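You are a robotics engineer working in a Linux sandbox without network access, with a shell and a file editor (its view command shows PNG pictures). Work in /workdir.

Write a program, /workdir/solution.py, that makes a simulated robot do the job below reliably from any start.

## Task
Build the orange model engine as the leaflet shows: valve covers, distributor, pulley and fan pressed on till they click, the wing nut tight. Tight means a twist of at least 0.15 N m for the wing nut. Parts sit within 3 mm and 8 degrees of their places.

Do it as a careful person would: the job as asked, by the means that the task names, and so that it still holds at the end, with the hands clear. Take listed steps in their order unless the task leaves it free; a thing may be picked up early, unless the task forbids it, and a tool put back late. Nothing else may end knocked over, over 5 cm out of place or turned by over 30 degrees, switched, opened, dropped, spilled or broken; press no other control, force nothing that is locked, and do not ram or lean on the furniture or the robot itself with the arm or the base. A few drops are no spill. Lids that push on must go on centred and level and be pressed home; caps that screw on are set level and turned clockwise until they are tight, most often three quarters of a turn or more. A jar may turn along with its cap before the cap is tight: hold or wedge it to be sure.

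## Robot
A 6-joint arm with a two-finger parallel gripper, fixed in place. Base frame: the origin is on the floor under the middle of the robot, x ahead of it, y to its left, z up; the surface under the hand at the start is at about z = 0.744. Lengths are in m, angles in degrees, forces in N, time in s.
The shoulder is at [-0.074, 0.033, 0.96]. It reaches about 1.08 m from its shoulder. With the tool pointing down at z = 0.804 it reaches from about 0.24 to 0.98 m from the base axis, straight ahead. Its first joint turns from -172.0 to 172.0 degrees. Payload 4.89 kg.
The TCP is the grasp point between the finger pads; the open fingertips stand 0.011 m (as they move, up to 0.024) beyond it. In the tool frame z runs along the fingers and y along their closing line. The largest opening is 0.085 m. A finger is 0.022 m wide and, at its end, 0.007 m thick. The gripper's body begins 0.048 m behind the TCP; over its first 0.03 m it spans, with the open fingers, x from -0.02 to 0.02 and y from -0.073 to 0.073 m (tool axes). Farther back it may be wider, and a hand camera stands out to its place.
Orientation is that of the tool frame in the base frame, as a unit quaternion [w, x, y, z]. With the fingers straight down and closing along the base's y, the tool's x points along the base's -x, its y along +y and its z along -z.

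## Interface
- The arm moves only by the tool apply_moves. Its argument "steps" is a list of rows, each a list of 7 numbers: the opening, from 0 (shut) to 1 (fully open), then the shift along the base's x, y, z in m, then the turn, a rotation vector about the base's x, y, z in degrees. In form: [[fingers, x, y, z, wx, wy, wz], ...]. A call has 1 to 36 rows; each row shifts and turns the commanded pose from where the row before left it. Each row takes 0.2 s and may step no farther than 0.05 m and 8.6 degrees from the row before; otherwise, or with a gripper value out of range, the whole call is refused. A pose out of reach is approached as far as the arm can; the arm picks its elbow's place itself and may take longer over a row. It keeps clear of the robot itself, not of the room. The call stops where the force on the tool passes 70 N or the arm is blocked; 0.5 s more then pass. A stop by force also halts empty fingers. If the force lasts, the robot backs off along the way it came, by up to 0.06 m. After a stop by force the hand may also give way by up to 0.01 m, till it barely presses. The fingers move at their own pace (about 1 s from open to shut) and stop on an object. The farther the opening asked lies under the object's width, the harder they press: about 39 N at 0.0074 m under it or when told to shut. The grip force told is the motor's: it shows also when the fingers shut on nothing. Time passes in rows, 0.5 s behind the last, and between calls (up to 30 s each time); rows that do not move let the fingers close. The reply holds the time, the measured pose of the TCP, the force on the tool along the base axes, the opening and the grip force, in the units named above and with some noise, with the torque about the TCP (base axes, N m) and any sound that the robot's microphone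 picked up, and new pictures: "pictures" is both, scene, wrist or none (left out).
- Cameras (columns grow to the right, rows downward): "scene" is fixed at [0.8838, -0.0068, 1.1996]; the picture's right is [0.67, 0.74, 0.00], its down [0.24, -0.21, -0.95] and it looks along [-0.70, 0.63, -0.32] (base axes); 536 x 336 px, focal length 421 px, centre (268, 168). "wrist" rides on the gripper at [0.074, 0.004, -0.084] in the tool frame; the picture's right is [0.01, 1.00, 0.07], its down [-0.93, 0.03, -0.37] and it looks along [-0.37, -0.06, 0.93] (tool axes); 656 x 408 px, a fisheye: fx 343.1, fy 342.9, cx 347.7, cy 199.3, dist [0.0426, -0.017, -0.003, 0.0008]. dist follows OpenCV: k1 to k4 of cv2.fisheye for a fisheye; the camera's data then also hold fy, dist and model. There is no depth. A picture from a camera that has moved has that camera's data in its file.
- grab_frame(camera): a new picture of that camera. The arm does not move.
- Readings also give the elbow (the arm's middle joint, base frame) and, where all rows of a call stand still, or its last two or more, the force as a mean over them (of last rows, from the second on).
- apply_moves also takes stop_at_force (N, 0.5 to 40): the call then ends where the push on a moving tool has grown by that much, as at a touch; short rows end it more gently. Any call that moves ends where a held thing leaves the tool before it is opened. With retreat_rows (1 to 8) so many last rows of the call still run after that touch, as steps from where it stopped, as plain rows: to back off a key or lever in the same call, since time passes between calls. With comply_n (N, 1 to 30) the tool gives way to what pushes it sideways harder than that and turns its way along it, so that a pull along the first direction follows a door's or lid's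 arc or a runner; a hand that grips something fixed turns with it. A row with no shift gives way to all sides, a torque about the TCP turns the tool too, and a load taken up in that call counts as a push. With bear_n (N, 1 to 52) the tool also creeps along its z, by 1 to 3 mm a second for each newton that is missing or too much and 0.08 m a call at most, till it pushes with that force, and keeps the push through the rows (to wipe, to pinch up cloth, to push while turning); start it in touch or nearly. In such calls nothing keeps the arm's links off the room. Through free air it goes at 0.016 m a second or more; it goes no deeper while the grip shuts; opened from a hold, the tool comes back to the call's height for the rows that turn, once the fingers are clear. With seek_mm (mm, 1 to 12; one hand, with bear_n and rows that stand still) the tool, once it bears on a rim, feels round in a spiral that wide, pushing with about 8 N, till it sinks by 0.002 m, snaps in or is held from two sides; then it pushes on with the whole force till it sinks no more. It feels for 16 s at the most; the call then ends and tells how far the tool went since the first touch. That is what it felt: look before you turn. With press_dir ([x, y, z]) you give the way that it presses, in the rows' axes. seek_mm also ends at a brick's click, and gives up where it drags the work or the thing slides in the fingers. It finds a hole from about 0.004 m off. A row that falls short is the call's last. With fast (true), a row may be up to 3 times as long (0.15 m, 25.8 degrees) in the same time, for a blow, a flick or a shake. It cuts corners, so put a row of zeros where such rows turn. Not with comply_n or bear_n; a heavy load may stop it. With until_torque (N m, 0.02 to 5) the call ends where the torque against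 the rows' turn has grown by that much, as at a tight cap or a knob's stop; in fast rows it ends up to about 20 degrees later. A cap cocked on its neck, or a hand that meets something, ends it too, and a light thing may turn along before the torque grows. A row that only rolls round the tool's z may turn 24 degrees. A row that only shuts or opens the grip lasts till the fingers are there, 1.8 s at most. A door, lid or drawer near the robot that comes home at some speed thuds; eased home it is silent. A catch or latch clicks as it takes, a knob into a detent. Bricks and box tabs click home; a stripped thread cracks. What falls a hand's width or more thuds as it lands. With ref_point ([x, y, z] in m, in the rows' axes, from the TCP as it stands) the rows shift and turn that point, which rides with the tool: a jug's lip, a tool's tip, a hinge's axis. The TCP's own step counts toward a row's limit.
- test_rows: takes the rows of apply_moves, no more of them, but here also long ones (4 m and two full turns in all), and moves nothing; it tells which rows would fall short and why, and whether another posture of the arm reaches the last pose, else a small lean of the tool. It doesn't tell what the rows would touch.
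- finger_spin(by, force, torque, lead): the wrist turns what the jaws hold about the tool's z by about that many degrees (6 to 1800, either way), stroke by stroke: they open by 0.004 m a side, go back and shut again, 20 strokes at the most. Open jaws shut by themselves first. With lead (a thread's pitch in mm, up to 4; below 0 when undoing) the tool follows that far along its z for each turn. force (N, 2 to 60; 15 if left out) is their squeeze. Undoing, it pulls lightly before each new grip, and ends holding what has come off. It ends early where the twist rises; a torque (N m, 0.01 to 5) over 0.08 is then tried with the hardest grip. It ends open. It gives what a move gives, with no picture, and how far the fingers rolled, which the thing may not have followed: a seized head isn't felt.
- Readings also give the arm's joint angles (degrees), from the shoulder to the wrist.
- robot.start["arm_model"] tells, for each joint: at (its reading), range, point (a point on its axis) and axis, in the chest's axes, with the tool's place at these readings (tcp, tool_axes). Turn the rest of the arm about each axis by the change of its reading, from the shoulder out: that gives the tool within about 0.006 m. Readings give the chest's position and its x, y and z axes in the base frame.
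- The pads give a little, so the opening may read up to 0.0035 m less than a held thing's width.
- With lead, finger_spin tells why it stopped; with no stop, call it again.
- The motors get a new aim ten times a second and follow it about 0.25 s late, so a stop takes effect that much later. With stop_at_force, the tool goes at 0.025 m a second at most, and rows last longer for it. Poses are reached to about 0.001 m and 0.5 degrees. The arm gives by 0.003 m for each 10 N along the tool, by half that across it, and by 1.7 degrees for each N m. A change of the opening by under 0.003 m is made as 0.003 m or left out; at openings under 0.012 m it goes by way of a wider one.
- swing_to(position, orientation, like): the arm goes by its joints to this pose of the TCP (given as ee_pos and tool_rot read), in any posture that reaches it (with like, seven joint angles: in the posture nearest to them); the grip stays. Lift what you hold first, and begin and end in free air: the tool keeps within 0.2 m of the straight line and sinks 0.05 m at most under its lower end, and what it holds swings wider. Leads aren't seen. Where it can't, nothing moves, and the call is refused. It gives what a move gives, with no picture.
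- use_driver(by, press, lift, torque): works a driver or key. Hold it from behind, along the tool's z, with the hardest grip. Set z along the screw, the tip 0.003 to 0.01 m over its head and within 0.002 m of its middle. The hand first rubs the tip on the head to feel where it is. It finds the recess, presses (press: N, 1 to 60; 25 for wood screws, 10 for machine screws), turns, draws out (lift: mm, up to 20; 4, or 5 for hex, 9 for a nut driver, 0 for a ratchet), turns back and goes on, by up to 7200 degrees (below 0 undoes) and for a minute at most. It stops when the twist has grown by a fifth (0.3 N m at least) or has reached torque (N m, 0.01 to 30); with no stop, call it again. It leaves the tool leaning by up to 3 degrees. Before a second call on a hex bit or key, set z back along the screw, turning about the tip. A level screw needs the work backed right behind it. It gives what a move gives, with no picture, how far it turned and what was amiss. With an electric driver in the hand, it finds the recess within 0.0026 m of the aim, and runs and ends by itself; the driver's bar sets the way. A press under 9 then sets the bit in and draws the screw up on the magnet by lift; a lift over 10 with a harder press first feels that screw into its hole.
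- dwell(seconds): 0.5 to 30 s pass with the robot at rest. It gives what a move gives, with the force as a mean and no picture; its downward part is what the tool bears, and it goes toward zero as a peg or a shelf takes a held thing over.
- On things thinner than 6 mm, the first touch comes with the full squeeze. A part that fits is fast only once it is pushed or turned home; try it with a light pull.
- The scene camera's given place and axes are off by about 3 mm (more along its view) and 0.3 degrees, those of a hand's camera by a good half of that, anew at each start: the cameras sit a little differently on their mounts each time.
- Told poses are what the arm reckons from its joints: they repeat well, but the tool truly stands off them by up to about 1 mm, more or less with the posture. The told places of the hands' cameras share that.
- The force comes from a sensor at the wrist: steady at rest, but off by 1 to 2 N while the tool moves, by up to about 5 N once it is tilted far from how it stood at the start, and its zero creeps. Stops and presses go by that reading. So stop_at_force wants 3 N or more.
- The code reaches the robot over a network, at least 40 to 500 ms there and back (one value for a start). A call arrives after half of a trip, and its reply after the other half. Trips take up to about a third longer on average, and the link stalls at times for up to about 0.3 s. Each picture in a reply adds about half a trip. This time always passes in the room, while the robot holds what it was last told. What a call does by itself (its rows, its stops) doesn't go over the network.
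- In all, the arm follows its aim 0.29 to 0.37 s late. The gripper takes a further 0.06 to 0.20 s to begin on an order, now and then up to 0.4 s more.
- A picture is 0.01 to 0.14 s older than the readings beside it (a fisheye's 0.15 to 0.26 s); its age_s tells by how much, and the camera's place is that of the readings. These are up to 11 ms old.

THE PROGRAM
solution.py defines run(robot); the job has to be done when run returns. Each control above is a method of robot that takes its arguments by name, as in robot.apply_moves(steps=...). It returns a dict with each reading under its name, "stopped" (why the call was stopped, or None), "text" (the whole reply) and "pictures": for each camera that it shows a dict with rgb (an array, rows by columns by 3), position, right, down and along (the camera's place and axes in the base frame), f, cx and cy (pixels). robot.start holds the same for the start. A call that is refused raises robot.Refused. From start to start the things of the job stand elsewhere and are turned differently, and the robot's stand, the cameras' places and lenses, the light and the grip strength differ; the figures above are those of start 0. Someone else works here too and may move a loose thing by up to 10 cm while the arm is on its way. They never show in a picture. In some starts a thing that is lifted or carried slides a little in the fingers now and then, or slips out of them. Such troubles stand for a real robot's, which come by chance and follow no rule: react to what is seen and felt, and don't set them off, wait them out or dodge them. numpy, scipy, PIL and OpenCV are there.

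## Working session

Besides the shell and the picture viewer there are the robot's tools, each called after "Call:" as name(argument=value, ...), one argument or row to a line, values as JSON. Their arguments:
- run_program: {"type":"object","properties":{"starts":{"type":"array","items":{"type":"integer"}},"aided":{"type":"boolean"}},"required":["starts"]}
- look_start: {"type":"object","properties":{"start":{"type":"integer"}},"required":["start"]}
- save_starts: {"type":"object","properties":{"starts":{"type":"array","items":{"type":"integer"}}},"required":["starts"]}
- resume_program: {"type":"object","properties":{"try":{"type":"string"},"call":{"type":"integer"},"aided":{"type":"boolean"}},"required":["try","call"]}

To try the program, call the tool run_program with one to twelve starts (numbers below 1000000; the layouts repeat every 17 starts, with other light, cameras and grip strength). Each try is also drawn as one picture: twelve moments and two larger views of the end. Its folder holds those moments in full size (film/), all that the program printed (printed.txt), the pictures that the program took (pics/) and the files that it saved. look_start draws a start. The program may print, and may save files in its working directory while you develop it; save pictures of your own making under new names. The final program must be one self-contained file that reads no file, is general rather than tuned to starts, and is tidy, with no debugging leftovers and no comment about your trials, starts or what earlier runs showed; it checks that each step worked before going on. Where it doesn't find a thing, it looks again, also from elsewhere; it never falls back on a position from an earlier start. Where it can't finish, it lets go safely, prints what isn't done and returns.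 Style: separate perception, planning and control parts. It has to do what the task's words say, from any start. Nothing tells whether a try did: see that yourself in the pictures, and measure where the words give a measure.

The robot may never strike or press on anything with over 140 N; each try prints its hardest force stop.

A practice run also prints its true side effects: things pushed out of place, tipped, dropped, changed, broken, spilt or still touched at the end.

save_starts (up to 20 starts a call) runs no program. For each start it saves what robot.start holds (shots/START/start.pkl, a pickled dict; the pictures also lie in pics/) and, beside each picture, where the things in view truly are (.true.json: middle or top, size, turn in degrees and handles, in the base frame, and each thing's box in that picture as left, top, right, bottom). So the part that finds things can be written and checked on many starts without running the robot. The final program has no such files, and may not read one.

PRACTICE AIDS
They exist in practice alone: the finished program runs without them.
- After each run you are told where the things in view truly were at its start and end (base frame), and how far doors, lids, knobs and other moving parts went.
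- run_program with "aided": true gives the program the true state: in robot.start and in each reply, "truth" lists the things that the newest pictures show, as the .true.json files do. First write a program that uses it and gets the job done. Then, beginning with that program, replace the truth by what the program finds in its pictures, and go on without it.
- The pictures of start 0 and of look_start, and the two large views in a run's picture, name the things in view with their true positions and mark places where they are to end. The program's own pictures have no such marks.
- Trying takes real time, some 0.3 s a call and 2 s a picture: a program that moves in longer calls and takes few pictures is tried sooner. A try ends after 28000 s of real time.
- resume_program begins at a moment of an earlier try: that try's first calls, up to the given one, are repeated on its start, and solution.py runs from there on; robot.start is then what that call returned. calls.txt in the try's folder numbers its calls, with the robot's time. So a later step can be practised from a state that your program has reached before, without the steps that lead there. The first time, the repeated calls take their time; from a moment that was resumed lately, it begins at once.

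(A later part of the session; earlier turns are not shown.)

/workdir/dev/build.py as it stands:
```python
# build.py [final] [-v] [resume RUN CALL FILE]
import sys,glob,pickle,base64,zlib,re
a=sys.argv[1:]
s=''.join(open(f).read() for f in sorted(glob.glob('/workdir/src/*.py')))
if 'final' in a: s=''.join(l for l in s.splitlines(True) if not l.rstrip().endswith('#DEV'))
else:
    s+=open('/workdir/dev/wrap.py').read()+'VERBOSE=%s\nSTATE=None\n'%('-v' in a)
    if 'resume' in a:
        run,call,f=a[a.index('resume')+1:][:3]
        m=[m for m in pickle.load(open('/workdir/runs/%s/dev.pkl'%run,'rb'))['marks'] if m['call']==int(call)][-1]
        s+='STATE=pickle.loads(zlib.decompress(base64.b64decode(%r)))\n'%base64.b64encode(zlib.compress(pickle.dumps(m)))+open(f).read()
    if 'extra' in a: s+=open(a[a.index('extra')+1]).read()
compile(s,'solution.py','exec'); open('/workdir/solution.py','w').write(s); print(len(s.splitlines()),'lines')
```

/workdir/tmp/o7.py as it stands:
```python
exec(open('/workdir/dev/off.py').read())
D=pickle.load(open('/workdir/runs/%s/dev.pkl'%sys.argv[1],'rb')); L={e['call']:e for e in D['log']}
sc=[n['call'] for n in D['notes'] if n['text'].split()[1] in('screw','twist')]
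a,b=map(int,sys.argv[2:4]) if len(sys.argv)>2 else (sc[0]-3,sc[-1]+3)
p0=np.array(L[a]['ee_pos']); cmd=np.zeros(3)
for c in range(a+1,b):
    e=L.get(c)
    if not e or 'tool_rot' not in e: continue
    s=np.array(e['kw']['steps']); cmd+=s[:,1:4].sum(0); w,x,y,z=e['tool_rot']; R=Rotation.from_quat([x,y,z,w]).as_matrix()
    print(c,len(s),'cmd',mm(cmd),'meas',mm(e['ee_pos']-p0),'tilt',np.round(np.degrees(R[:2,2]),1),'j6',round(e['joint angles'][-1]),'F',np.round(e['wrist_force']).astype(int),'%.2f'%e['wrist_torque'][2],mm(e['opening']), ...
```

Call:
resume_program(
  try="028_start44",
  call=409,
  aided=true,
)

```text
start 44: the program ran to its end; ended at 1317 s after 120 calls; force stops 0; side effects: none; picture: runs/034_start44/film.png
truly, at the start (base frame, m): intake manifold middle [0.483, 0.572, 0.75], turned -56.0 degrees; carburetor middle [0.616, 0.526, 0.751], turned 28.0 degrees; round air cleaner middle [0.588, 0.599, 0.749], turned 47.0 degrees; distributor middle [0.406, 0.788, 0.749], turned 11.0 degrees; finned valve cover middle [0.313, 0.591, 0.748], turned 18.0 degrees; finned valve cover middle [0.341, 0.728, 0.748], turned 12.0 degrees; crank pulley middle [0.581, 0.704, 0.747], turned 43.0 degrees; cooling fan middle [0.533, 0.534, 0.753], turned 155.0 degrees; wing nut middle [0.127, 0.623, 0.746], turned 140.0 degrees
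truly, at the end (base frame, m): intake manifold middle [0.441, 0.69, 0.85], turned -12.0 degrees; carburetor middle [0.442, 0.69, 0.866], turned -12.0 degrees; round air cleaner middle [0.441, 0.689, 0.885], turned 68.0 degrees; distributor middle [0.43, 0.642, 0.856], turned 110.0 degrees; finned valve cover middle [0.397, 0.691, 0.842], turned -13.0 degrees; finned valve cover middle [0.482, 0.672, 0.842], turned 167.0 degrees; crank pulley middle [0.426, 0.622, 0.794], turned 167.0 degrees; cooling fan middle [0.423, 0.608, 0.825], turned -13.0 degrees; wing nut middle [0.441, 0.689, 0.9], turned -40.0 degrees; model engine leaflet middle [0.49, 0.91, 0.872], turned -13.0 degrees
truly, parts that move: flat teal box right side turns from 90 (shut) to 0 (open) degrees: 0 at the start, 0 to 0 on the way, 0 at the end; flat teal box right back ear turns from 90 (shut) to 0 (open) degrees: 0 at the start, 0 to 0 on the way, 0 at the end; flat teal box right front ear turns from 90 (shut) to 0 (open) degrees: -0 at the start, -0 to -0 on the way, -0 at the end; flat teal box right lid wing turns from 90 (shut) to 0 (open) degrees: 0 at the start, 0 to 0 on the way, 0 at the end; flat teal box back wall turns from 90 (shut) to 0 (open) degrees: -0 at the start, -0 to -0 on the way, -0 at the end
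[]
calls 529 real 350s cpu 10s
```

```bash
cd /workdir && python dev/nut.py '034*'; python tmp/o7.py 034_start44 | sed 's/  */ /g' | tail -32; python dev/build.py final; python dev/lint.py; cp solution.py tmp/final_v2.py
```

```text
034_start44 sc 0.96 dz 5.0 turns 6.6 pitch/sc 0.78 tip 2.2 0.8 off [0.1 0.2] Fxy 4 Fz -3 0 twists 14 minopen 11.5
492 26 cmd [ 0.5 0.2 -27.5] meas [ 0.7 0.6 -14.4] tilt [-0.2 -0.2] j6 70 F [ 0 0 -1] 0.03 12.4 
493 2 cmd [ 0.5 0.2 -27.5] meas [ 1.2 -0.5 -14.5] tilt [-0.2 -0.2] j6 70 F [ 0 0 -1] 0.02 42.3 
494 26 cmd [ 0.5 0.2 -27.5] meas [ 1.2 -0.2 -14.4] tilt [0.1 0.1] j6 -110 F [ 0 -1 -1] 0.01 42.3 
495 2 cmd [ 0.2 0.8 -27.8] meas [ 0.6 1. -14.4] tilt [0.1 0.1] j6 -110 F [ 0 -1 -1] 0.02 42.3 
496 2 cmd [ 0.2 0.8 -27.8] meas [ 0.6 0.7 -14.4] tilt [ 0.1 -0. ] j6 -110 F [-1 -2 -1] 0.00 12.4 
497 26 cmd [ 0.2 0.8 -28.2] meas [ 1.1 0.1 -14.9] tilt [-0. -0.1] j6 70 F [ 1 -4 -1] 0.03 12.4 
498 2 cmd [ 0.2 0.8 -28.2] meas [ 0.8 1.1 -14.7] tilt [-0. -0.1] j6 70 F [ 0 -1 -1] 0.01 42.3 
499 26 cmd [ 0.2 0.8 -28.2] meas [ 0.9 1. -14.7] tilt [-0.1 -0.1] j6 -110 F [ 0 -1 -1] 0.01 42.3 
500 2 cmd [ 0.1 0.2 -28.5] meas [ 1.4 0.2 -14.6] tilt [-0.1 -0.1] j6 -110 F [ 0 -1 -1] 0.01 42.3 
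501 2 cmd [ 0.1 0.2 -28.5] meas [ 1. 0.3 -14.8] tilt [-0.1 0. ] j6 -110 F [ 0 -1 0] 0.00 12.4 
502 26 cmd [ 0.1 0.2 -28.9] meas [ 1. 0.3 -15.1] tilt [0. 0.] j6 57 F [0 0 0] -0.08 12.4 stopped in r
503 3 cmd [ 0.1 0.2 -28.9] meas [ 1. 0.3 -15.1] tilt [0. 0.] j6 61 F [ 0 -1 -1] 0.10 12.4 
504 3 cmd [ 0.1 0.2 -28.9] meas [ 1. 0.3 -15.1] tilt [-0. -0.1] j6 65 F [ 0 -1 0] 0.08 12.4 
505 3 cmd [ 0.1 0.2 -28.9] meas [ 1. 0.3 -15.1] tilt [-0. -0.1] j6 69 F [ 0 -1 -1] 0.04 12.4 
506 3 cmd [ 0.1 0.2 -28.9] meas [ 1. 0.3 -15.1] tilt [-0. -0.1] j6 73 F [ 0 -1 -1] 0.00 12.0 
507 3 cmd [ 0.1 0.2 -28.9] meas [ 1. 0.3 -15.1] tilt [-0. -0.1] j6 77 F [ 0 -1 0] -0.02 12.0 
508 3 cmd [ 0.1 0.2 -28.9] meas [ 1. 0.3 -15.1] tilt [-0. -0.1] j6 81 F [ 0 0 -1] 0.15 12.0 
509 3 cmd [ 0.1 0.2 -28.9] meas [ 1. 0.3 -15.1] tilt [ 0.1 -0.1] j6 85 F [ 0 0 -1] 0.17 11.5 
510 3 cmd [ 0.1 0.2 -28.9] meas [ 1. 0.3 -15.1] tilt [-0. -0.1] j6 89 F [ 0 -1 0] 0.11 11.5 
511 3 cmd [ 0.1 0.2 -28.9] meas [ 1. 0.3 -15.1] tilt [-0. -0.1] j6 93 F [ 0 -1 0] 0.17 11.5 
512 3 cmd [ 0.1 0.2 -28.9] meas [ 1. 0.3 -15.1] tilt [-0. -0.1] j6 96 F [1 0 0] 0.21 11.5 
513 3 cmd [ 0.1 0.2 -28.9] meas [ 1. 0.3 -15.1] tilt [ 0.1 -0.2] j6 100 F [ 0 -1 -1] 0.24 11.5 
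514 3 cmd [ 0.1 0.2 -28.9] meas [ 1. 0.3 -15.1] tilt [ 0.1 -0.2] j6 104 F [ 0 -1 0] 0.25 11.5 
515 2 cmd [ 0.1 0.2 -28.9] meas [ 1. 0.3 -15.1] tilt [ 0.1 -0.1] j6 105 F [0 0 0] 0.01 41.6 
516 26 cmd [ 0.1 0.2 -28.9] meas [ 1. 0.3 -15. ] tilt [0. 0.3] j6 -75 F [ 0 -1 -1] 0.02 41.6 
517 2 cmd [ 0.1 0.2 -29.4] meas [ 1. 0.2 -16.1] tilt [ 0.2 -0.2] j6 -75 F [ 0 -1 0] 0.02 41.6 
518 2 cmd [ 0.1 0.2 -29.4] meas [ 1. 0.3 -16. ] tilt [ 0.2 -0.2] j6 -75 F [ 0 -1 0] 0.20 11.5 
519 21 cmd [ 0.1 0.2 -29.6] meas [ 1. 0.2 -16. ] tilt [ 0.1 -0.2] j6 -73 F [0 0 0] -0.28 12.0 stopped in r
520 3 cmd [ 0.1 0.2 -29.6] meas [ 1. 0.3 -16. ] tilt [ 0.1 -0.2] j6 -70 F [ 0 0 -1] 0.11 12.0 
521 3 cmd [ 0.1 0.2 -29.6] meas [ 1. 0.3 -16. ] tilt [ 0.2 -0.3] j6 -66 F [ 0 0 -1] 0.39 12.0 
522 2 cmd [ 0.1 0.2 -29.6] meas [ 1. 0.3 -16. ] tilt [ 0.2 -0.3] j6 -66 F [ 0 -1 -1] 0.02 29.7 
523 6 cmd [ 0.1 0.2 10.4] meas [ 1. 0.3 23.8] tilt [ 0.2 -0.3] j6 -66 F [ 0 -1 -1] 0.02 29.7 
2138 lines
unused local from_table T
unused local __init__ hidden
undefined []
['    def first_open(self, ways):', '        legs = self.arm.first_open(self.space().ways(self.arm.tool, goal, self.arm.opening, load))', '            legs = arm.first_open(overhead.ways(arm.tool, tool, arm.opening))']
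```

Call:
run_program(
  starts=[113,114,115,116,117,118,119,120,121,122,123,124],
)

```text
start 113: the program ran to its end; ended at 1275 s after 478 calls; force stops 0; side effects: none; picture: runs/035_start113/film.png
truly, at the start (base frame, m): intake manifold middle [0.658, 0.243, 0.749], turned -147.0 degrees; carburetor middle [0.36, 0.46, 0.75], turned 163.0 degrees; round air cleaner middle [0.537, 0.251, 0.747], turned -55.0 degrees; distributor middle [0.615, 0.339, 0.748], turned -118.0 degrees; finned valve cover middle [0.424, 0.554, 0.747], turned -15.0 degrees; finned valve cover middle [0.312, 0.585, 0.747], turned 173.0 degrees; crank pulley middle [0.339, 0.368, 0.746], turned -128.0 degrees; cooling fan middle [0.703, 0.389, 0.752], turned -133.0 degrees; wing nut middle [0.8, 0.415, 0.745], turned -172.0 degrees
truly, at the end (base frame, m): intake manifold middle [0.517, 0.431, 0.86], turned -36.0 degrees; carburetor middle [0.517, 0.431, 0.878], turned 144.0 degrees; round air cleaner middle [0.518, 0.432, 0.898], turned -35.0 degrees; distributor middle [0.486, 0.388, 0.867], turned -147.0 degrees; finned valve cover middle [0.552, 0.396, 0.851], turned -36.0 degrees; finned valve cover middle [0.474, 0.453, 0.851], turned -36.0 degrees; crank pulley middle [0.473, 0.369, 0.798], turned 144.0 degrees; cooling fan middle [0.463, 0.356, 0.832], turned -36.0 degrees; wing nut middle [0.518, 0.431, 0.915], turned 12.0 degrees; model engine leaflet middle [0.65, 0.614, 0.869], turned -36.0 degrees
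truly, parts that move: flat teal box right side turns from 90 (shut) to 0 (open) degrees: 0 at the start, 0 to 0 on the way, 0 at the end; flat teal box right front ear turns from 90 (shut) to 0 (open) degrees: -0 at the start, -0 to -0 on the way, -0 at the end; flat teal box right back ear turns from 90 (shut) to 0 (open) degrees: 0 at the start, 0 to 0 on the way, 0 at the end; flat teal box right lid wing turns from 90 (shut) to 0 (open) degrees: 0 at the start, 0 to 0 on the way, 0 at the end; flat teal box back wall turns from 90 (shut) to 0 (open) degrees: -0 at the start, -0 to -0 on the way, -0 at the end; flat teal box lid turns from 90 (shut) to 0 (open) degrees: -0 at the start, -0 to -0 on the way, -0 at the end; flat teal box front wall turns from 90 (shut) to 0 (open) degrees: -0 at the start, -0 to -0 on the way, -0 at the end; flat teal box wall top turns from 90 (shut) to 0 (open) degrees: -0 at the start, -0 to -0 on the way, -0 at the end
The engine is built.

start 114: the program ran to its end; ended at 977 s after 399 calls; force stops 0; side effects: none; picture: runs/035_start114/film.png
truly, at the start (base frame, m): intake manifold middle [0.517, 0.516, 0.762], turned 110.0 degrees; carburetor middle [0.401, 0.453, 0.763], turned -10.0 degrees; round air cleaner middle [0.443, 0.626, 0.76], turned -175.0 degrees; distributor middle [0.463, 0.435, 0.761], turned 121.0 degrees; finned valve cover middle [0.14, 0.507, 0.759], turned 71.0 degrees; finned valve cover middle [0.172, 0.625, 0.759], turned 141.0 degrees; crank pulley middle [0.09, 0.653, 0.758], turned 12.0 degrees; cooling fan middle [0.247, 0.448, 0.765], turned -102.0 degrees; wing nut middle [0.482, 0.563, 0.759], turned -69.0 degrees; boxed car middle [-0.1, 0.608, 0.793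], turned 7.0 degrees; flat teal box right front ear middle [-0.181, 0.588, 0.751], turned to -0.0 degrees (shut 90.0, open 0.0); flat teal box right side middle [-0.167, 0.679, 0.751], turned to 0.0 degrees (shut 90.0, open 0.0)
truly, at the end (base frame, m): intake manifold middle [0.319, 0.601, 0.875], turned 171.0 degrees; carburetor middle [0.319, 0.602, 0.893], turned -9.0 degrees; round air cleaner middle [0.319, 0.601, 0.914], turned 85.0 degrees; distributor middle [0.31, 0.547, 0.882], turned -109.0 degrees; finned valve cover middle [0.269, 0.6, 0.866], turned 171.0 degrees; finned valve cover middle [0.366, 0.585, 0.866], turned 171.0 degrees; crank pulley middle [0.307, 0.524, 0.811], turned -9.0 degrees; cooling fan middle [0.304, 0.508, 0.846], turned -9.0 degrees; wing nut middle [0.319, 0.601, 0.931], turned -171.0 degrees; model engine leaflet middle [0.338, 0.821, 0.882], turned -10.0 degrees
truly, parts that move: flat teal box right front ear turns from 90 (shut) to 0 (open) degrees: -0 at the start, -0 to -0 on the way, -0 at the end; flat teal box right side turns from 90 (shut) to 0 (open) degrees: 0 at the start, 0 to 0 on the way, 0 at the end; flat teal box right back ear turns from 90 (shut) to 0 (open) degrees: 0 at the start, 0 to 0 on the way, 0 at the end; flat teal box right lid wing turns from 90 (shut) to 0 (open) degrees: 0 at the start, 0 to 0 on the way, 0 at the end; flat teal box front wall turns from 90 (shut) to 0 (open) degrees: -0 at the start, -0 to -0 on the way, -0 at the end; flat teal box wall top turns from 90 (shut) to 0 (open) degrees: -0 at the start, -0 to -0 on the way, -0 at the end; flat teal box inner wall turns from 90 (shut) to 0 (open) degrees: 0 at the start, 0 to 0 on the way, 0 at the end; flat teal box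 back wall turns from 90 (shut) to 0 (open) degrees: -0 at the start, -0 to -0 on the way, -0 at the end
The engine is built.

start 115: the program ran to its end; ended at 35 s after 2 calls; force stops 0; side effects: none; picture: runs/035_start115/film.png
truly, at the start (base frame, m): intake manifold middle [0.072, -0.663, 0.752], turned 95.0 degrees; carburetor middle [0.048, -0.735, 0.752], turned 55.0 degrees; round air cleaner middle [0.097, -0.789, 0.75], turned -36.0 degrees; distributor middle [0.249, -0.515, 0.751], turned 161.0 degrees; finned valve cover middle [0.144, -0.467, 0.75], turned -48.0 degrees; finned valve cover middle [0.165, -0.739, 0.75], turned -134.0 degrees; crank pulley middle [0.299, -0.658, 0.749], turned -90.0 degrees; cooling fan middle [0.331, -0.546, 0.754], turned 22.0 degrees; wing nut middle [0.235, -0.436, 0.749], turned 92.0 degrees
truly, at the end (base frame, m): intake manifold middle [0.072, -0.663, 0.752], turned 95.0 degrees; carburetor middle [0.048, -0.735, 0.752], turned 55.0 degrees; round air cleaner middle [0.097, -0.789, 0.75], turned -36.0 degrees; distributor middle [0.249, -0.515, 0.751], turned 161.0 degrees; finned valve cover middle [0.144, -0.467, 0.75], turned -48.0 degrees; finned valve cover middle [0.165, -0.739, 0.75], turned -134.0 degrees; crank pulley middle [0.299, -0.658, 0.749], turned -90.0 degrees; cooling fan middle [0.331, -0.546, 0.754], turned 22.0 degrees; wing nut middle [0.235, -0.436, 0.749], turned 92.0 degrees
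Stopped: the engine was not found.
Not done: intake manifold, distributor, valve cover, valve cover, pulley, fan, carburetor, air cleaner, wing nut

start 116: the program ran to its end; ended at 1007 s after 442 calls; force stops 0; side effects: none; picture: runs/035_start116/film.png
truly, at the start (base frame, m): intake manifold middle [0.092, 0.475, 0.754], turned 59.0 degrees; carburetor middle [-0.047, 0.575, 0.755], turned -11.0 degrees; round air cleaner middle [0.426, 0.655, 0.752], turned -83.0 degrees; distributor middle [0.369, 0.49, 0.753], turned -66.0 degrees; finned valve cover middle [0.086, 0.674, 0.752], turned 157.0 degrees; finned valve cover middle [0.354, 0.601, 0.752], turned -177.0 degrees; crank pulley middle [0.07, 0.565, 0.751], turned -54.0 degrees; cooling fan middle [0.447, 0.559, 0.756], turned 57.0 degrees; wing nut middle [0.299, 0.494, 0.751], turned 38.0 degrees; boxed car middle [-0.221, 0.618, 0.76], turned 142.0 degrees; flat teal box right front ear middle [-0.289, 0.493, 0.744], turned to -0.0 degrees (shut 90.0, open 0.0); flat teal box right side middle [-0.294, 0.586, 0.744], turned to 0.0 degrees (shut 90.0, open 0.0)
truly, at the end (base frame, m): intake manifold middle [0.197, 0.614, 0.85], turned 4.0 degrees; carburetor middle [0.174, 0.624, 0.866], turned 15.0 degrees; round air cleaner middle [0.426, 0.655, 0.752], turned -83.0 degrees; distributor middle [0.2, 0.567, 0.856], turned -99.0 degrees; finned valve cover middle [0.155, 0.604, 0.843], turned -176.0 degrees; finned valve cover middle [0.239, 0.609, 0.843], turned -176.0 degrees; crank pulley middle [0.201, 0.548, 0.796], turned 4.0 degrees; cooling fan middle [0.202, 0.534, 0.826], turned -176.0 degrees; wing nut middle [0.299, 0.494, 0.751], turned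 38.0 degrees
truly, parts that move: flat teal box right front ear turns from 90 (shut) to 0 (open) degrees: -0 at the start, -0 to -0 on the way, -0 at the end; flat teal box right side turns from 90 (shut) to 0 (open) degrees: 0 at the start, 0 to 0 on the way, 0 at the end; flat teal box right back ear turns from 90 (shut) to 0 (open) degrees: 0 at the start, 0 to 0 on the way, 0 at the end; flat teal box right lid wing turns from 90 (shut) to 0 (open) degrees: 0 at the start, 0 to 0 on the way, 0 at the end; flat teal box front wall turns from 90 (shut) to 0 (open) degrees: -0 at the start, -0 to -0 on the way, -0 at the end; flat teal box wall top turns from 90 (shut) to 0 (open) degrees: -0 at the start, -0 to -0 on the way, -0 at the end; flat teal box inner wall turns from 90 (shut) to 0 (open) degrees: 0 at the start, 0 to 0 on the way, 0 at the end; flat teal box back wall turns from 90 (shut) to 0 (open) degrees: -0 at the start, -0 to -0 on the way, -0 at the end
carburetor: it slipped out of the fingers
Stopped: the carburetor was not found.
Not done: carburetor, air cleaner, wing nut

start 117: the program ran to its end; ended at 1186 s after 505 calls; force stops 0; side effects: none; picture: runs/035_start117/film.png
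truly, at the start (base frame, m): intake manifold middle [0.403, 0.433, 0.746], turned 69.0 degrees; carburetor middle [0.79, 0.394, 0.746], turned -43.0 degrees; round air cleaner middle [0.831, 0.335, 0.743], turned -146.0 degrees; distributor middle [0.9, 0.287, 0.744], turned 107.0 degrees; finned valve cover middle [0.553, 0.511, 0.743], turned 122.0 degrees; finned valve cover middle [0.509, 0.344, 0.743], turned 58.0 degrees; crank pulley middle [0.517, 0.424, 0.742], turned -43.0 degrees; cooling fan middle [0.654, 0.304, 0.748], turned -100.0 degrees; wing nut middle [0.551, 0.36, 0.742], turned 128.0 degrees; boxed car middle [0.375, 0.6, 0.748], turned 54.0 degrees; flat teal box right front ear middle [0.234, 0.658, 0.735], turned to -0.0 degrees (shut 90.0, open 0.0); flat teal box inner wall middle [0.128, 0.683, 0.735], turned to 0.0 degrees (shut 90.0, open 0.0); flat teal box wall top middle [0.143, 0.702, 0.735], turned to -0.0 degrees (shut 90.0, open 0.0); flat teal box front wall middle [0.159, 0.721, 0.735], turned to -0.0 degrees (shut 90.0, open 0.0); flat teal box right side middle [0.292, 0.73, 0.735], turned to 0.0 degrees (shut 90.0, open 0.0)
truly, at the end (base frame, m): intake manifold middle [0.673, 0.419, 0.85], turned 141.0 degrees; carburetor middle [0.673, 0.419, 0.867], turned 141.0 degrees; round air cleaner middle [0.673, 0.419, 0.887], turned -125.0 degrees; distributor middle [0.641, 0.38, 0.857], turned -142.0 degrees; finned valve cover middle [0.704, 0.385, 0.842], turned 142.0 degrees; finned valve cover middle [0.633, 0.442, 0.842], turned 141.0 degrees; crank pulley middle [0.628, 0.363, 0.791], turned -39.0 degrees; cooling fan middle [0.618, 0.351, 0.824], turned -39.0 degrees; wing nut middle [0.673, 0.42, 0.903],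 turned -143.0 degrees; model engine leaflet middle [0.815, 0.595, 0.866], turned -39.0 degrees
truly, parts that move: flat teal box right front ear turns from 90 (shut) to 0 (open) degrees: -0 at the start, -0 to -0 on the way, -0 at the end; flat teal box inner wall turns from 90 (shut) to 0 (open) degrees: 0 at the start, 0 to 0 on the way, 0 at the end; flat teal box wall top turns from 90 (shut) to 0 (open) degrees: -0 at the start, -0 to -0 on the way, -0 at the end; flat teal box front wall turns from 90 (shut) to 0 (open) degrees: -0 at the start, -0 to -0 on the way, -0 at the end; flat teal box right side turns from 90 (shut) to 0 (open) degrees: 0 at the start, 0 to 0 on the way, 0 at the end; flat teal box right back ear turns from 90 (shut) to 0 (open) degrees: 0 at the start, 0 to 0 on the way, 0 at the end; flat teal box right lid wing turns from 90 (shut) to 0 (open) degrees: 0 at the start, 0 to 0 on the way, 0 at the end
valve cover: it has been moved
The engine is built.

start 118: the program ran to its end; ended at 1009 s after 440 calls; force stops 0; side effects: none; picture: runs/035_start118/film.png
truly, at the start (base frame, m): intake manifold middle [0.912, 0.265, 0.75], turned 91.0 degrees; carburetor middle [0.603, 0.399, 0.75], turned 109.0 degrees; round air cleaner middle [0.539, 0.326, 0.748], turned 11.0 degrees; distributor middle [0.884, 0.331, 0.748], turned -106.0 degrees; finned valve cover middle [0.531, 0.532, 0.747], turned 42.0 degrees; finned valve cover middle [0.817, 0.347, 0.747], turned -53.0 degrees; crank pulley middle [0.466, 0.502, 0.746], turned 118.0 degrees; cooling fan middle [0.776, 0.27, 0.752], turned 65.0 degrees; wing nut middle [0.62, 0.488, 0.747], turned -143.0 degrees
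truly, at the end (base frame, m): intake manifold middle [0.712, 0.387, 0.851], turned 142.0 degrees; carburetor middle [0.711, 0.387, 0.867], turned 142.0 degrees; round air cleaner middle [0.712, 0.387, 0.885], turned 23.0 degrees; distributor middle [0.681, 0.348, 0.857], turned -129.0 degrees; finned valve cover middle [0.672, 0.408, 0.843], turned -38.0 degrees; finned valve cover middle [0.741, 0.354, 0.843], turned 142.0 degrees; crank pulley middle [0.669, 0.332, 0.794], turned 142.0 degrees; cooling fan middle [0.66, 0.32, 0.825], turned 142.0 degrees; wing nut middle [0.712, 0.387, 0.901], turned 115.0 degrees; model engine leaflet middle [0.85, 0.565, 0.871], turned -38.0 degrees
truly, parts that move: flat teal box right side turns from 90 (shut) to 0 (open) degrees: 0 at the start, 0 to 0 on the way, 0 at the end; flat teal box right front ear turns from 90 (shut) to 0 (open) degrees: -0 at the start, -0 to -0 on the way, -0 at the end; flat teal box right back ear turns from 90 (shut) to 0 (open) degrees: 0 at the start, 0 to 0 on the way, 0 at the end; flat teal box right lid wing turns from 90 (shut) to 0 (open) degrees: 0 at the start, 0 to 0 on the way, 0 at the end; flat teal box front wall turns from 90 (shut) to 0 (open) degrees: -0 at the start, -0 to -0 on the way, -0 at the end; flat teal box wall top turns from 90 (shut) to 0 (open) degrees: -0 at the start, -0 to -0 on the way, -0 at the end; flat teal box inner wall turns from 90 (shut) to 0 (open) degrees: 0 at the start, 0 to 0 on the way, 0 at the end
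The engine is built.

start 119: the program ran to its end; ended at 1062 s after 463 calls; force stops 0; side effects: none; picture: runs/035_start119/film.png
truly, at the start (base frame, m): intake manifold middle [0.119, 0.578, 0.757], turned -53.0 degrees; carburetor middle [0.145, 0.66, 0.757], turned 25.0 degrees; round air cleaner middle [0.043, 0.653, 0.754], turned -61.0 degrees; distributor middle [0.411, 0.679, 0.755], turned -38.0 degrees; finned valve cover middle [0.243, 0.494, 0.754], turned -143.0 degrees; finned valve cover middle [0.378, 0.447, 0.754], turned 87.0 degrees; crank pulley middle [0.449, 0.624, 0.753], turned 51.0 degrees; cooling fan middle [0.438, 0.522, 0.759], turned 157.0 degrees; wing nut middle [0.485, 0.473, 0.753], turned -148.0 degrees
truly, at the end (base frame, m): intake manifold middle [0.305, 0.632, 0.866], turned -6.0 degrees; carburetor middle [0.305, 0.632, 0.883], turned -6.0 degrees; round air cleaner middle [0.305, 0.632, 0.903], turned -11.0 degrees; distributor middle [0.299, 0.58, 0.872], turned -76.0 degrees; finned valve cover middle [0.351, 0.62, 0.857], turned -6.0 degrees; finned valve cover middle [0.257, 0.629, 0.857], turned 174.0 degrees; crank pulley middle [0.297, 0.558, 0.804], turned 174.0 degrees; cooling fan middle [0.296, 0.542, 0.838], turned 174.0 degrees; wing nut middle [0.304, 0.633, 0.92], turned 124.0 degrees; model engine leaflet middle [0.373, 0.839, 0.877], turned -5.0 degrees
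truly, parts that move: flat teal box right side turns from 90 (shut) to 0 (open) degrees: 0 at the start, 0 to 0 on the way, 0 at the end; flat teal box right front ear turns from 90 (shut) to 0 (open) degrees: -0 at the start, -0 to -0 on the way, -0 at the end; flat teal box right back ear turns from 90 (shut) to 0 (open) degrees: 0 at the start, 0 to 0 on the way, 0 at the end; flat teal box right lid wing turns from 90 (shut) to 0 (open) degrees: 0 at the start, 0 to 0 on the way, 0 at the end; flat teal box front wall turns from 90 (shut) to 0 (open) degrees: -0 at the start, -0 to -0 on the way, -0 at the end; flat teal box wall top turns from 90 (shut) to 0 (open) degrees: -0 at the start, -0 to -0 on the way, -0 at the end; flat teal box inner wall turns from 90 (shut) to 0 (open) degrees: 0 at the start, 0 to 0 on the way, 0 at the end; flat teal box back wall turns from 90 (shut) to 0 (open) degrees: -0 at the start, -0 to -0 on the way, -0 at the end
The engine is built.

start 120: the program ran to its end; ended at 1325 s after 486 calls; force stops 0; side effects: none; picture: runs/035_start120/film.png
truly, at the start (base frame, m): intake manifold middle [0.398, 0.623, 0.757], turned -45.0 degrees; carburetor middle [0.725, 0.278, 0.758], turned 29.0 degrees; round air cleaner middle [0.424, 0.366, 0.755], turned -141.0 degrees; distributor middle [0.67, 0.16, 0.756], turned -57.0 degrees; finned valve cover middle [0.648, 0.318, 0.755], turned -175.0 degrees; finned valve cover middle [0.714, 0.411, 0.755], turned -152.0 degrees; crank pulley middle [0.432, 0.437, 0.754], turned 44.0 degrees; cooling fan middle [0.828, 0.358, 0.76], turned 126.0 degrees; wing nut middle [0.482, 0.61, 0.754], turned -97.0 degrees
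truly, at the end (base frame, m): intake manifold middle [0.582, 0.43, 0.86], turned 145.0 degrees; carburetor middle [0.582, 0.43, 0.876], turned 145.0 degrees; round air cleaner middle [0.582, 0.43, 0.895], turned -135.0 degrees; distributor middle [0.553, 0.389, 0.866], turned -136.0 degrees; finned valve cover middle [0.541, 0.449, 0.852], turned 145.0 degrees; finned valve cover middle [0.614, 0.398, 0.852], turned -35.0 degrees; crank pulley middle [0.541, 0.372, 0.802], turned -35.0 degrees; cooling fan middle [0.533, 0.36, 0.834], turned -35.0 degrees; wing nut middle [0.582, 0.43, 0.911], turned -114.0 degrees; model engine leaflet middle [0.719, 0.604, 0.878], turned -35.0 degrees
truly, parts that move: flat teal box right side turns from 90 (shut) to 0 (open) degrees: 0 at the start, 0 to 0 on the way, 0 at the end; flat teal box right front ear turns from 90 (shut) to 0 (open) degrees: -0 at the start, -0 to -0 on the way, -0 at the end; flat teal box right back ear turns from 90 (shut) to 0 (open) degrees: 0 at the start, 0 to 0 on the way, 0 at the end; flat teal box right lid wing turns from 90 (shut) to 0 (open) degrees: 0 at the start, 0 to 0 on the way, 0 at the end; flat teal box back wall turns from 90 (shut) to 0 (open) degrees: -0 at the start, -0 to -0 on the way, -0 at the end; flat teal box front wall turns from 90 (shut) to 0 (open) degrees: -0 at the start, -0 to -0 on the way, -0 at the end
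wing nut: it has been moved
wing nut: the hand cannot get at it
The engine is built.

start 121: the program ran to its end; ended at 996 s after 402 calls; force stops 0; side effects: v8 fan on the floor; picture: runs/035_start121/film.png
truly, at the start (base frame, m): intake manifold middle [0.409, 0.457, 0.756], turned -133.0 degrees; carburetor middle [0.785, 0.36, 0.756], turned 171.0 degrees; round air cleaner middle [0.39, 0.666, 0.753], turned -56.0 degrees; distributor middle [0.719, 0.252, 0.754], turned -57.0 degrees; finned valve cover middle [0.441, 0.56, 0.753], turned -93.0 degrees; finned valve cover middle [0.762, 0.436, 0.753], turned -54.0 degrees; crank pulley middle [0.847, 0.426, 0.752], turned -141.0 degrees; cooling fan middle [0.576, 0.339, 0.758], turned 44.0 degrees; wing nut middle [0.711, 0.547, 0.752], turned 164.0 degrees
truly, at the end (base frame, m): intake manifold middle [0.627, 0.488, 0.868], turned -38.0 degrees; carburetor middle [0.785, 0.36, 0.756], turned 171.0 degrees; round air cleaner middle [0.39, 0.666, 0.753], turned -56.0 degrees; distributor middle [0.594, 0.444, 0.875], turned -138.0 degrees; finned valve cover middle [0.661, 0.451, 0.859], turned -37.0 degrees; finned valve cover middle [0.583, 0.51, 0.859], turned -37.0 degrees; crank pulley middle [0.58, 0.426, 0.805], turned -37.0 degrees; cooling fan middle [0.369, -0.314, 0.017], turned -113.0 degrees; wing nut middle [0.685, 0.331, 0.752], turned 120.0 degrees; model engine leaflet middle [0.764, 0.666, 0.876], turned -37.0 degrees
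truly, parts that move: flat teal box right side turns from 90 (shut) to 0 (open) degrees: 0 at the start, 0 to 0 on the way, 0 at the end; flat teal box right front ear turns from 90 (shut) to 0 (open) degrees: -0 at the start, -0 to -0 on the way, -0 at the end; flat teal box right back ear turns from 90 (shut) to 0 (open) degrees: 0 at the start, 0 to 0 on the way, 0 at the end; flat teal box right lid wing turns from 90 (shut) to 0 (open) degrees: 0 at the start, 0 to 0 on the way, 0 at the end; flat teal box inner wall turns from 90 (shut) to 0 (open) degrees: 0 at the start, 0 to 0 on the way, 0 at the end; flat teal box front wall turns from 90 (shut) to 0 (open) degrees: -0 at the start, -0 to -0 on the way, -0 at the end; flat teal box wall top turns from 90 (shut) to 0 (open) degrees: -0 at the start, -0 to -0 on the way, -0 at the end; flat teal box back wall turns from 90 (shut) to 0 (open) degrees: -0 at the start, -0 to -0 on the way, -0 at the end
Stopped: the fan was not found.
Not done: fan, carburetor, air cleaner, wing nut

start 122: the program ran to its end; ended at 1042 s after 461 calls; force stops 0; side effects: none; picture: runs/035_start122/film.png
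truly, at the start (base frame, m): intake manifold middle [0.397, 0.47, 0.747], turned 145.0 degrees; carburetor middle [0.509, 0.437, 0.747], turned 60.0 degrees; round air cleaner middle [0.527, 0.585, 0.745], turned -15.0 degrees; distributor middle [0.302, 0.425, 0.746], turned 38.0 degrees; finned valve cover middle [0.018, 0.54, 0.744], turned 72.0 degrees; finned valve cover middle [0.418, 0.583, 0.744], turned -81.0 degrees; crank pulley middle [0.423, 0.387, 0.744], turned -93.0 degrees; cooling fan middle [0.189, 0.447, 0.749], turned 1.0 degrees; wing nut middle [0.161, 0.605, 0.744], turned -47.0 degrees; model engine leaflet middle [0.332, 0.801, 0.868], turned -11.0 degrees
truly, at the end (base frame, m): intake manifold middle [0.289, 0.578, 0.845], turned 169.0 degrees; carburetor middle [0.289, 0.578, 0.861], turned 169.0 degrees; round air cleaner middle [0.289, 0.579, 0.879], turned -5.0 degrees; distributor middle [0.28, 0.531, 0.852], turned -108.0 degrees; finned valve cover middle [0.329, 0.563, 0.837], turned 169.0 degrees; finned valve cover middle [0.245, 0.579, 0.837], turned -11.0 degrees; crank pulley middle [0.276, 0.511, 0.79], turned -11.0 degrees; cooling fan middle [0.273, 0.497, 0.82], turned 169.0 degrees; wing nut middle [0.289, 0.578, 0.895], turned 4.0 degrees; model engine leaflet middle [0.332, 0.801, 0.868], turned -11.0 degrees
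truly, parts that move: flat teal box right side turns from 90 (shut) to 0 (open) degrees: 0 at the start, 0 to 0 on the way, 0 at the end; flat teal box right front ear turns from 90 (shut) to 0 (open) degrees: -0 at the start, -0 to -0 on the way, -0 at the end; flat teal box right back ear turns from 90 (shut) to 0 (open) degrees: 0 at the start, 0 to 0 on the way, 0 at the end; flat teal box right lid wing turns from 90 (shut) to 0 (open) degrees: 0 at the start, 0 to 0 on the way, 0 at the end; flat teal box front wall turns from 90 (shut) to 0 (open) degrees: -0 at the start, -0 to -0 on the way, -0 at the end; flat teal box wall top turns from 90 (shut) to 0 (open) degrees: -0 at the start, -0 to -0 on the way, -0 at the end; flat teal box inner wall turns from 90 (shut) to 0 (open) degrees: 0 at the start, 0 to 0 on the way, 0 at the end
The engine is built.

start 123: the program ran to its end; ended at 1261 s after 493 calls; force stops 0; side effects: none; picture: runs/035_start123/film.png
truly, at the start (base frame, m): intake manifold middle [0.908, -0.197, 0.759], turned -48.0 degrees; carburetor middle [0.732, -0.231, 0.759], turned 35.0 degrees; round air cleaner middle [0.642, 0.061, 0.757], turned -5.0 degrees; distributor middle [0.685, -0.155, 0.758], turned -97.0 degrees; finned valve cover middle [0.748, 0.053, 0.756], turned -94.0 degrees; finned valve cover middle [0.826, 0.164, 0.756], turned 178.0 degrees; crank pulley middle [0.898, -0.077, 0.755], turned 22.0 degrees; cooling fan middle [0.802, -0.348, 0.762], turned 20.0 degrees; wing nut middle [0.63, -0.069, 0.756], turned -139.0 degrees; flat teal box right front ear middle [0.613, 0.369, 0.748], turned to -0.0 degrees (shut 90.0, open 0.0); boxed car middle [0.733, 0.308, 0.761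], turned 56.0 degrees; flat teal box inner wall middle [0.544, 0.454, 0.748], turned to 0.0 degrees (shut 90.0, open 0.0); flat teal box wall top middle [0.567, 0.459, 0.748], turned to -0.0 degrees (shut 90.0, open 0.0); flat teal box right side middle [0.703, 0.391, 0.748], turned to 0.0 degrees (shut 90.0, open 0.0); flat teal box front wall middle [0.592, 0.465, 0.748], turned to -0.0 degrees (shut 90.0, open 0.0); flat teal box middle [0.68, 0.487, 0.748], turned -76.0 degrees
truly, at the end (base frame, m): intake manifold middle [0.817, -0.087, 0.871], turned 104.0 degrees; carburetor middle [0.817, -0.087, 0.888], turned 104.0 degrees; round air cleaner middle [0.817, -0.087, 0.909], turned -4.0 degrees; distributor middle [0.764, -0.1, 0.878], turned 152.0 degrees; finned valve cover middle [0.82, -0.136, 0.862], turned -76.0 degrees; finned valve cover middle [0.797, -0.042, 0.862], turned -77.0 degrees; crank pulley middle [0.742, -0.105, 0.808], turned 104.0 degrees; cooling fan middle [0.726, -0.109, 0.842], turned 104.0 degrees; wing nut middle [0.817, -0.087, 0.926], turned -170.0 degrees; model engine leaflet middle [1.036, -0.034, 0.879], turned -76.0 degrees
truly, parts that move: flat teal box right front ear turns from 90 (shut) to 0 (open) degrees: -0 at the start, -0 to -0 on the way, -0 at the end; flat teal box inner wall turns from 90 (shut) to 0 (open) degrees: 0 at the start, 0 to 0 on the way, 0 at the end; flat teal box wall top turns from 90 (shut) to 0 (open) degrees: -0 at the start, -0 to -0 on the way, -0 at the end; flat teal box right side turns from 90 (shut) to 0 (open) degrees: 0 at the start, 0 to 0 on the way, 0 at the end; flat teal box front wall turns from 90 (shut) to 0 (open) degrees: -0 at the start, -0 to -0 on the way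, -0 at the end; flat teal box right back ear turns from 90 (shut) to 0 (open) degrees: 0 at the start, 0 to 0 on the way, 0 at the end; flat teal box right lid wing turns from 90 (shut) to 0 (open) degrees: 0 at the start, 0 to 0 on the way, 0 at the end; flat teal box back wall turns from 90 (shut) to 0 (open) degrees: -0 at the start, -0 to -0 on the way, -0 at the end
intake manifold: it slipped out of the fingers
The engine is built.

start 124: the program ran to its end; ended at 1142 s after 456 calls; force stops 0; side effects: none; picture: runs/035_start124/film.png
truly, at the start (base frame, m): intake manifold middle [0.444, 0.407, 0.759], turned -118.0 degrees; carburetor middle [0.353, 0.496, 0.759], turned -173.0 degrees; round air cleaner middle [0.356, 0.409, 0.757], turned -108.0 degrees; distributor middle [0.464, 0.267, 0.757], turned -166.0 degrees; finned valve cover middle [0.477, 0.454, 0.756], turned 49.0 degrees; finned valve cover middle [0.687, 0.227, 0.756], turned 145.0 degrees; crank pulley middle [0.586, 0.169, 0.755], turned -166.0 degrees; cooling fan middle [0.609, 0.302, 0.761], turned -40.0 degrees; wing nut middle [0.655, 0.263, 0.755], turned 119.0 degrees
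truly, at the end (base frame, m): intake manifold middle [0.569, 0.386, 0.865], turned 137.0 degrees; carburetor middle [0.569, 0.386, 0.882], turned 137.0 degrees; round air cleaner middle [0.569, 0.386, 0.902], turned -119.0 degrees; distributor middle [0.534, 0.347, 0.872], turned -143.0 degrees; finned valve cover middle [0.529, 0.411, 0.857], turned -42.0 degrees; finned valve cover middle [0.598, 0.349, 0.857], turned 137.0 degrees; crank pulley middle [0.519, 0.331, 0.805], turned -43.0 degrees; cooling fan middle [0.509, 0.32, 0.838], turned 137.0 degrees; wing nut middle [0.569, 0.386, 0.919], turned -53.0 degrees; model engine leaflet middle [0.684, 0.575, 0.879], turned -41.0 degrees
truly, parts that move: flat teal box right side turns from 90 (shut) to 0 (open) degrees: 0 at the start, 0 to 0 on the way, 0 at the end; flat teal box right front ear turns from 90 (shut) to 0 (open) degrees: -0 at the start, -0 to -0 on the way, -0 at the end; flat teal box right back ear turns from 90 (shut) to 0 (open) degrees: 0 at the start, 0 to 0 on the way, 0 at the end; flat teal box right lid wing turns from 90 (shut) to 0 (open) degrees: 0 at the start, 0 to 0 on the way, 0 at the end; flat teal box front wall turns from 90 (shut) to 0 (open) degrees: -0 at the start, -0 to -0 on the way, -0 at the end; flat teal box inner wall turns from 90 (shut) to 0 (open) degrees: 0 at the start, 0 to 0 on the way, 0 at the end; flat teal box wall top turns from 90 (shut) to 0 (open) degrees: -0 at the start, -0 to -0 on the way, -0 at the end
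The engine is built.
```

```bash
cd /workdir && cat runs/035_start115/calls.txt | cut -c1-300; ls runs/035_start115/pics runs/035_start115; cat dev/calls.py dev/off.py dev/mont.py dev/pics.py
```

```text
1 31.2 s apply_moves
2 34.3 s apply_moves
runs/035_start115:
calls.txt
film
film.png
pics
printed.txt
solution.py

runs/035_start115/pics:
000_scene.json
000_scene.png
000_wrist.json
000_wrist.png
import pickle,sys,numpy as np
D=pickle.load(open('/workdir/runs/%s/dev.pkl'%sys.argv[1],'rb')); a,b=map(int,sys.argv[2:4])
std=set(D['log'][0])|{'mean force',"joints allow a turn about the tool's z of",'truth'}
for e in D['log']:
    if a<=e['call']<=b: print(e['call'],e['t'],len(e['kw'].get('steps',[])),{k:v for k,v in e['kw'].items() if k not in('steps','press_dir')},e['ee_pos'],e['wrist_force'],e['wrist_torque'],e['opening'],e['grasp_force'],{k:str(v)[:45] for k,v in e.items() if k not in std})
import sys,glob,pickle,time
for f in sorted(glob.glob('/workdir/src/*.py')): exec(compile(open(f).read(),f,'exec'))
exec(open('/workdir/dev/wrap.py').read()); VERBOSE=True
from PIL import Image
def at(run,call):
    """state from the last mark up to the call; the marked part's body from the last note"""
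    global STATE,D,LOG
    D=pickle.load(open('/workdir/runs/%s/dev.pkl'%run,'rb')); LOG={e['call']:e for e in D['log']}
    STATE=[m for m in D['marks'] if m['call']<call][-1]
    class R: start=dict(LOG[max(c for c in LOG if c<=call and 'tool_rot' in LOG[c])],**STATE['start'])
    f,extra=restore(R); part=extra[0] if extra else None
    ns=[n for n in D['notes'] if STATE['call']<n['call']<=call and n['body'] and ('inspect' in n['text'] or 'pregrasp' in n['text'])]
    if ns: part.body=Body(part.kind.shape,*ns[-1]['body'][1:])
    return f,f.bench,f.arm,part
def view_at(run,arm,call):
    e=LOG[call]; f=glob.glob('/workdir/runs/%s/pics/*wrist.png'%run); k=[c for c in sorted(LOG) if 'wrist' in (LOG[c].get('pictures') or {})]
    f=sorted(f,key=lambda s:int(s.split('/')[-1].split('_')[0]))[k.index(call)]
    r=dict(e,pictures={'wrist':dict(e['pictures']['wrist'],rgb=np.array(Image.open(f).convert('RGB')))}); arm.take(r); return arm.view(r)
import sys,cv2,numpy as np
# usage: mont.py out cols scale files...
out,cols,sc=sys.argv[1],int(sys.argv[2]),float(sys.argv[3])
ims=[]
for f in sys.argv[4:]:
    crop=None
    if ':' in f: f,c=f.split(':'); crop=list(map(int,c.split(',')))
    im=cv2.imread(f)
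    if crop: im=im[crop[1]:crop[3],crop[0]:crop[2]]
    im=cv2.resize(im,None,fx=sc,fy=sc,interpolation=cv2.INTER_CUBIC if sc>1 else cv2.INTER_AREA)
    cv2.putText(im,'/'.join(f.split('/')[-3::2])[:-4],(3,12),0,0.4,(0,255,255),1); ims.append(im)
h=max(i.shape[0] for i in ims); w=max(i.shape[1] for i in ims)
ims=[cv2.copyMakeBorder(i,0,h-i.shape[0],0,w-i.shape[1],0) for i in ims]
while len(ims)%cols: ims.append(ims[0]*0)
cv2.imwrite(out,np.vstack([np.hstack(ims[i:i+cols]) for i in range(0,len(ims),cols)]))
# pics.py cols scale crop(x0,y0,x1,y1 or -) RUN:c1,c2 ...
exec(open('/workdir/dev/show.py').read())
cols,sc=int(sys.argv[1]),float(sys.argv[2]); cr=[0,0,656,408] if sys.argv[3]=='-' else list(map(int,sys.argv[3].split(','))); T=[]
for a in sys.argv[4:]:
    r,cs=a.split(':'); D=load(r)
    for c in cs.split(','):
        im=cv2.resize(np.ascontiguousarray(picture(D,int(c))['rgb'][cr[1]:cr[3],cr[0]:cr[2],::-1]),None,fx=sc,fy=sc,interpolation=cv2.INTER_CUBIC if sc>=1 else cv2.INTER_AREA)
        cv2.putText(im,r[9:]+':'+c,(3,14),0,.5,(0,0,0),3); cv2.putText(im,r[9:]+':'+c,(3,14),0,.5,(0,255,255),1); T.append(im)
sheet(T,cols)
```

View /workdir/runs/035_start115/film.png

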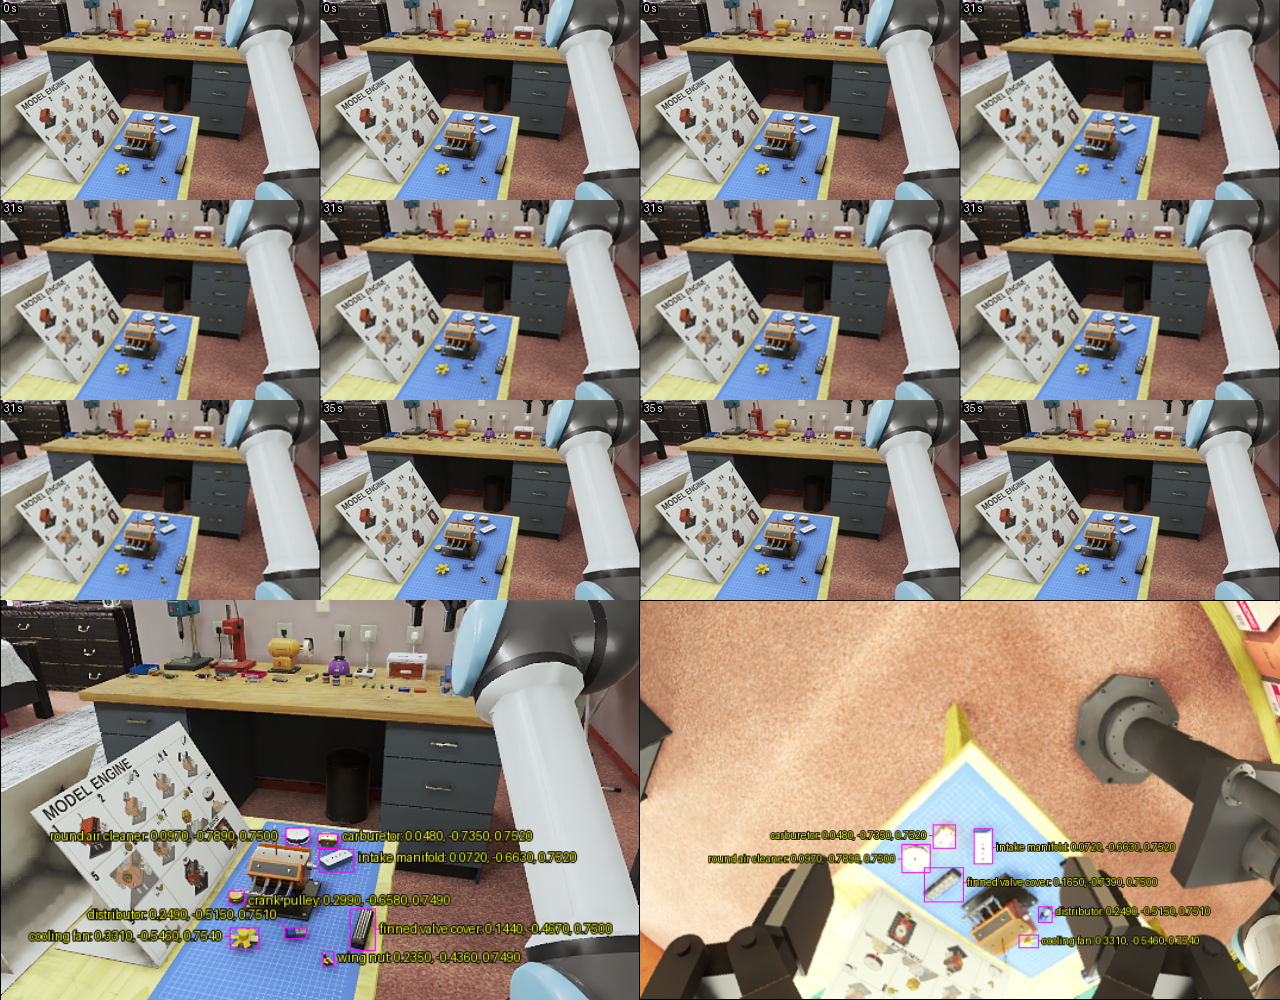

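Call:
save_starts(
  starts=[115],
)

```text
shots/115: start.pkl, pics/000_scene.true.json, pics/000_wrist.true.json
```

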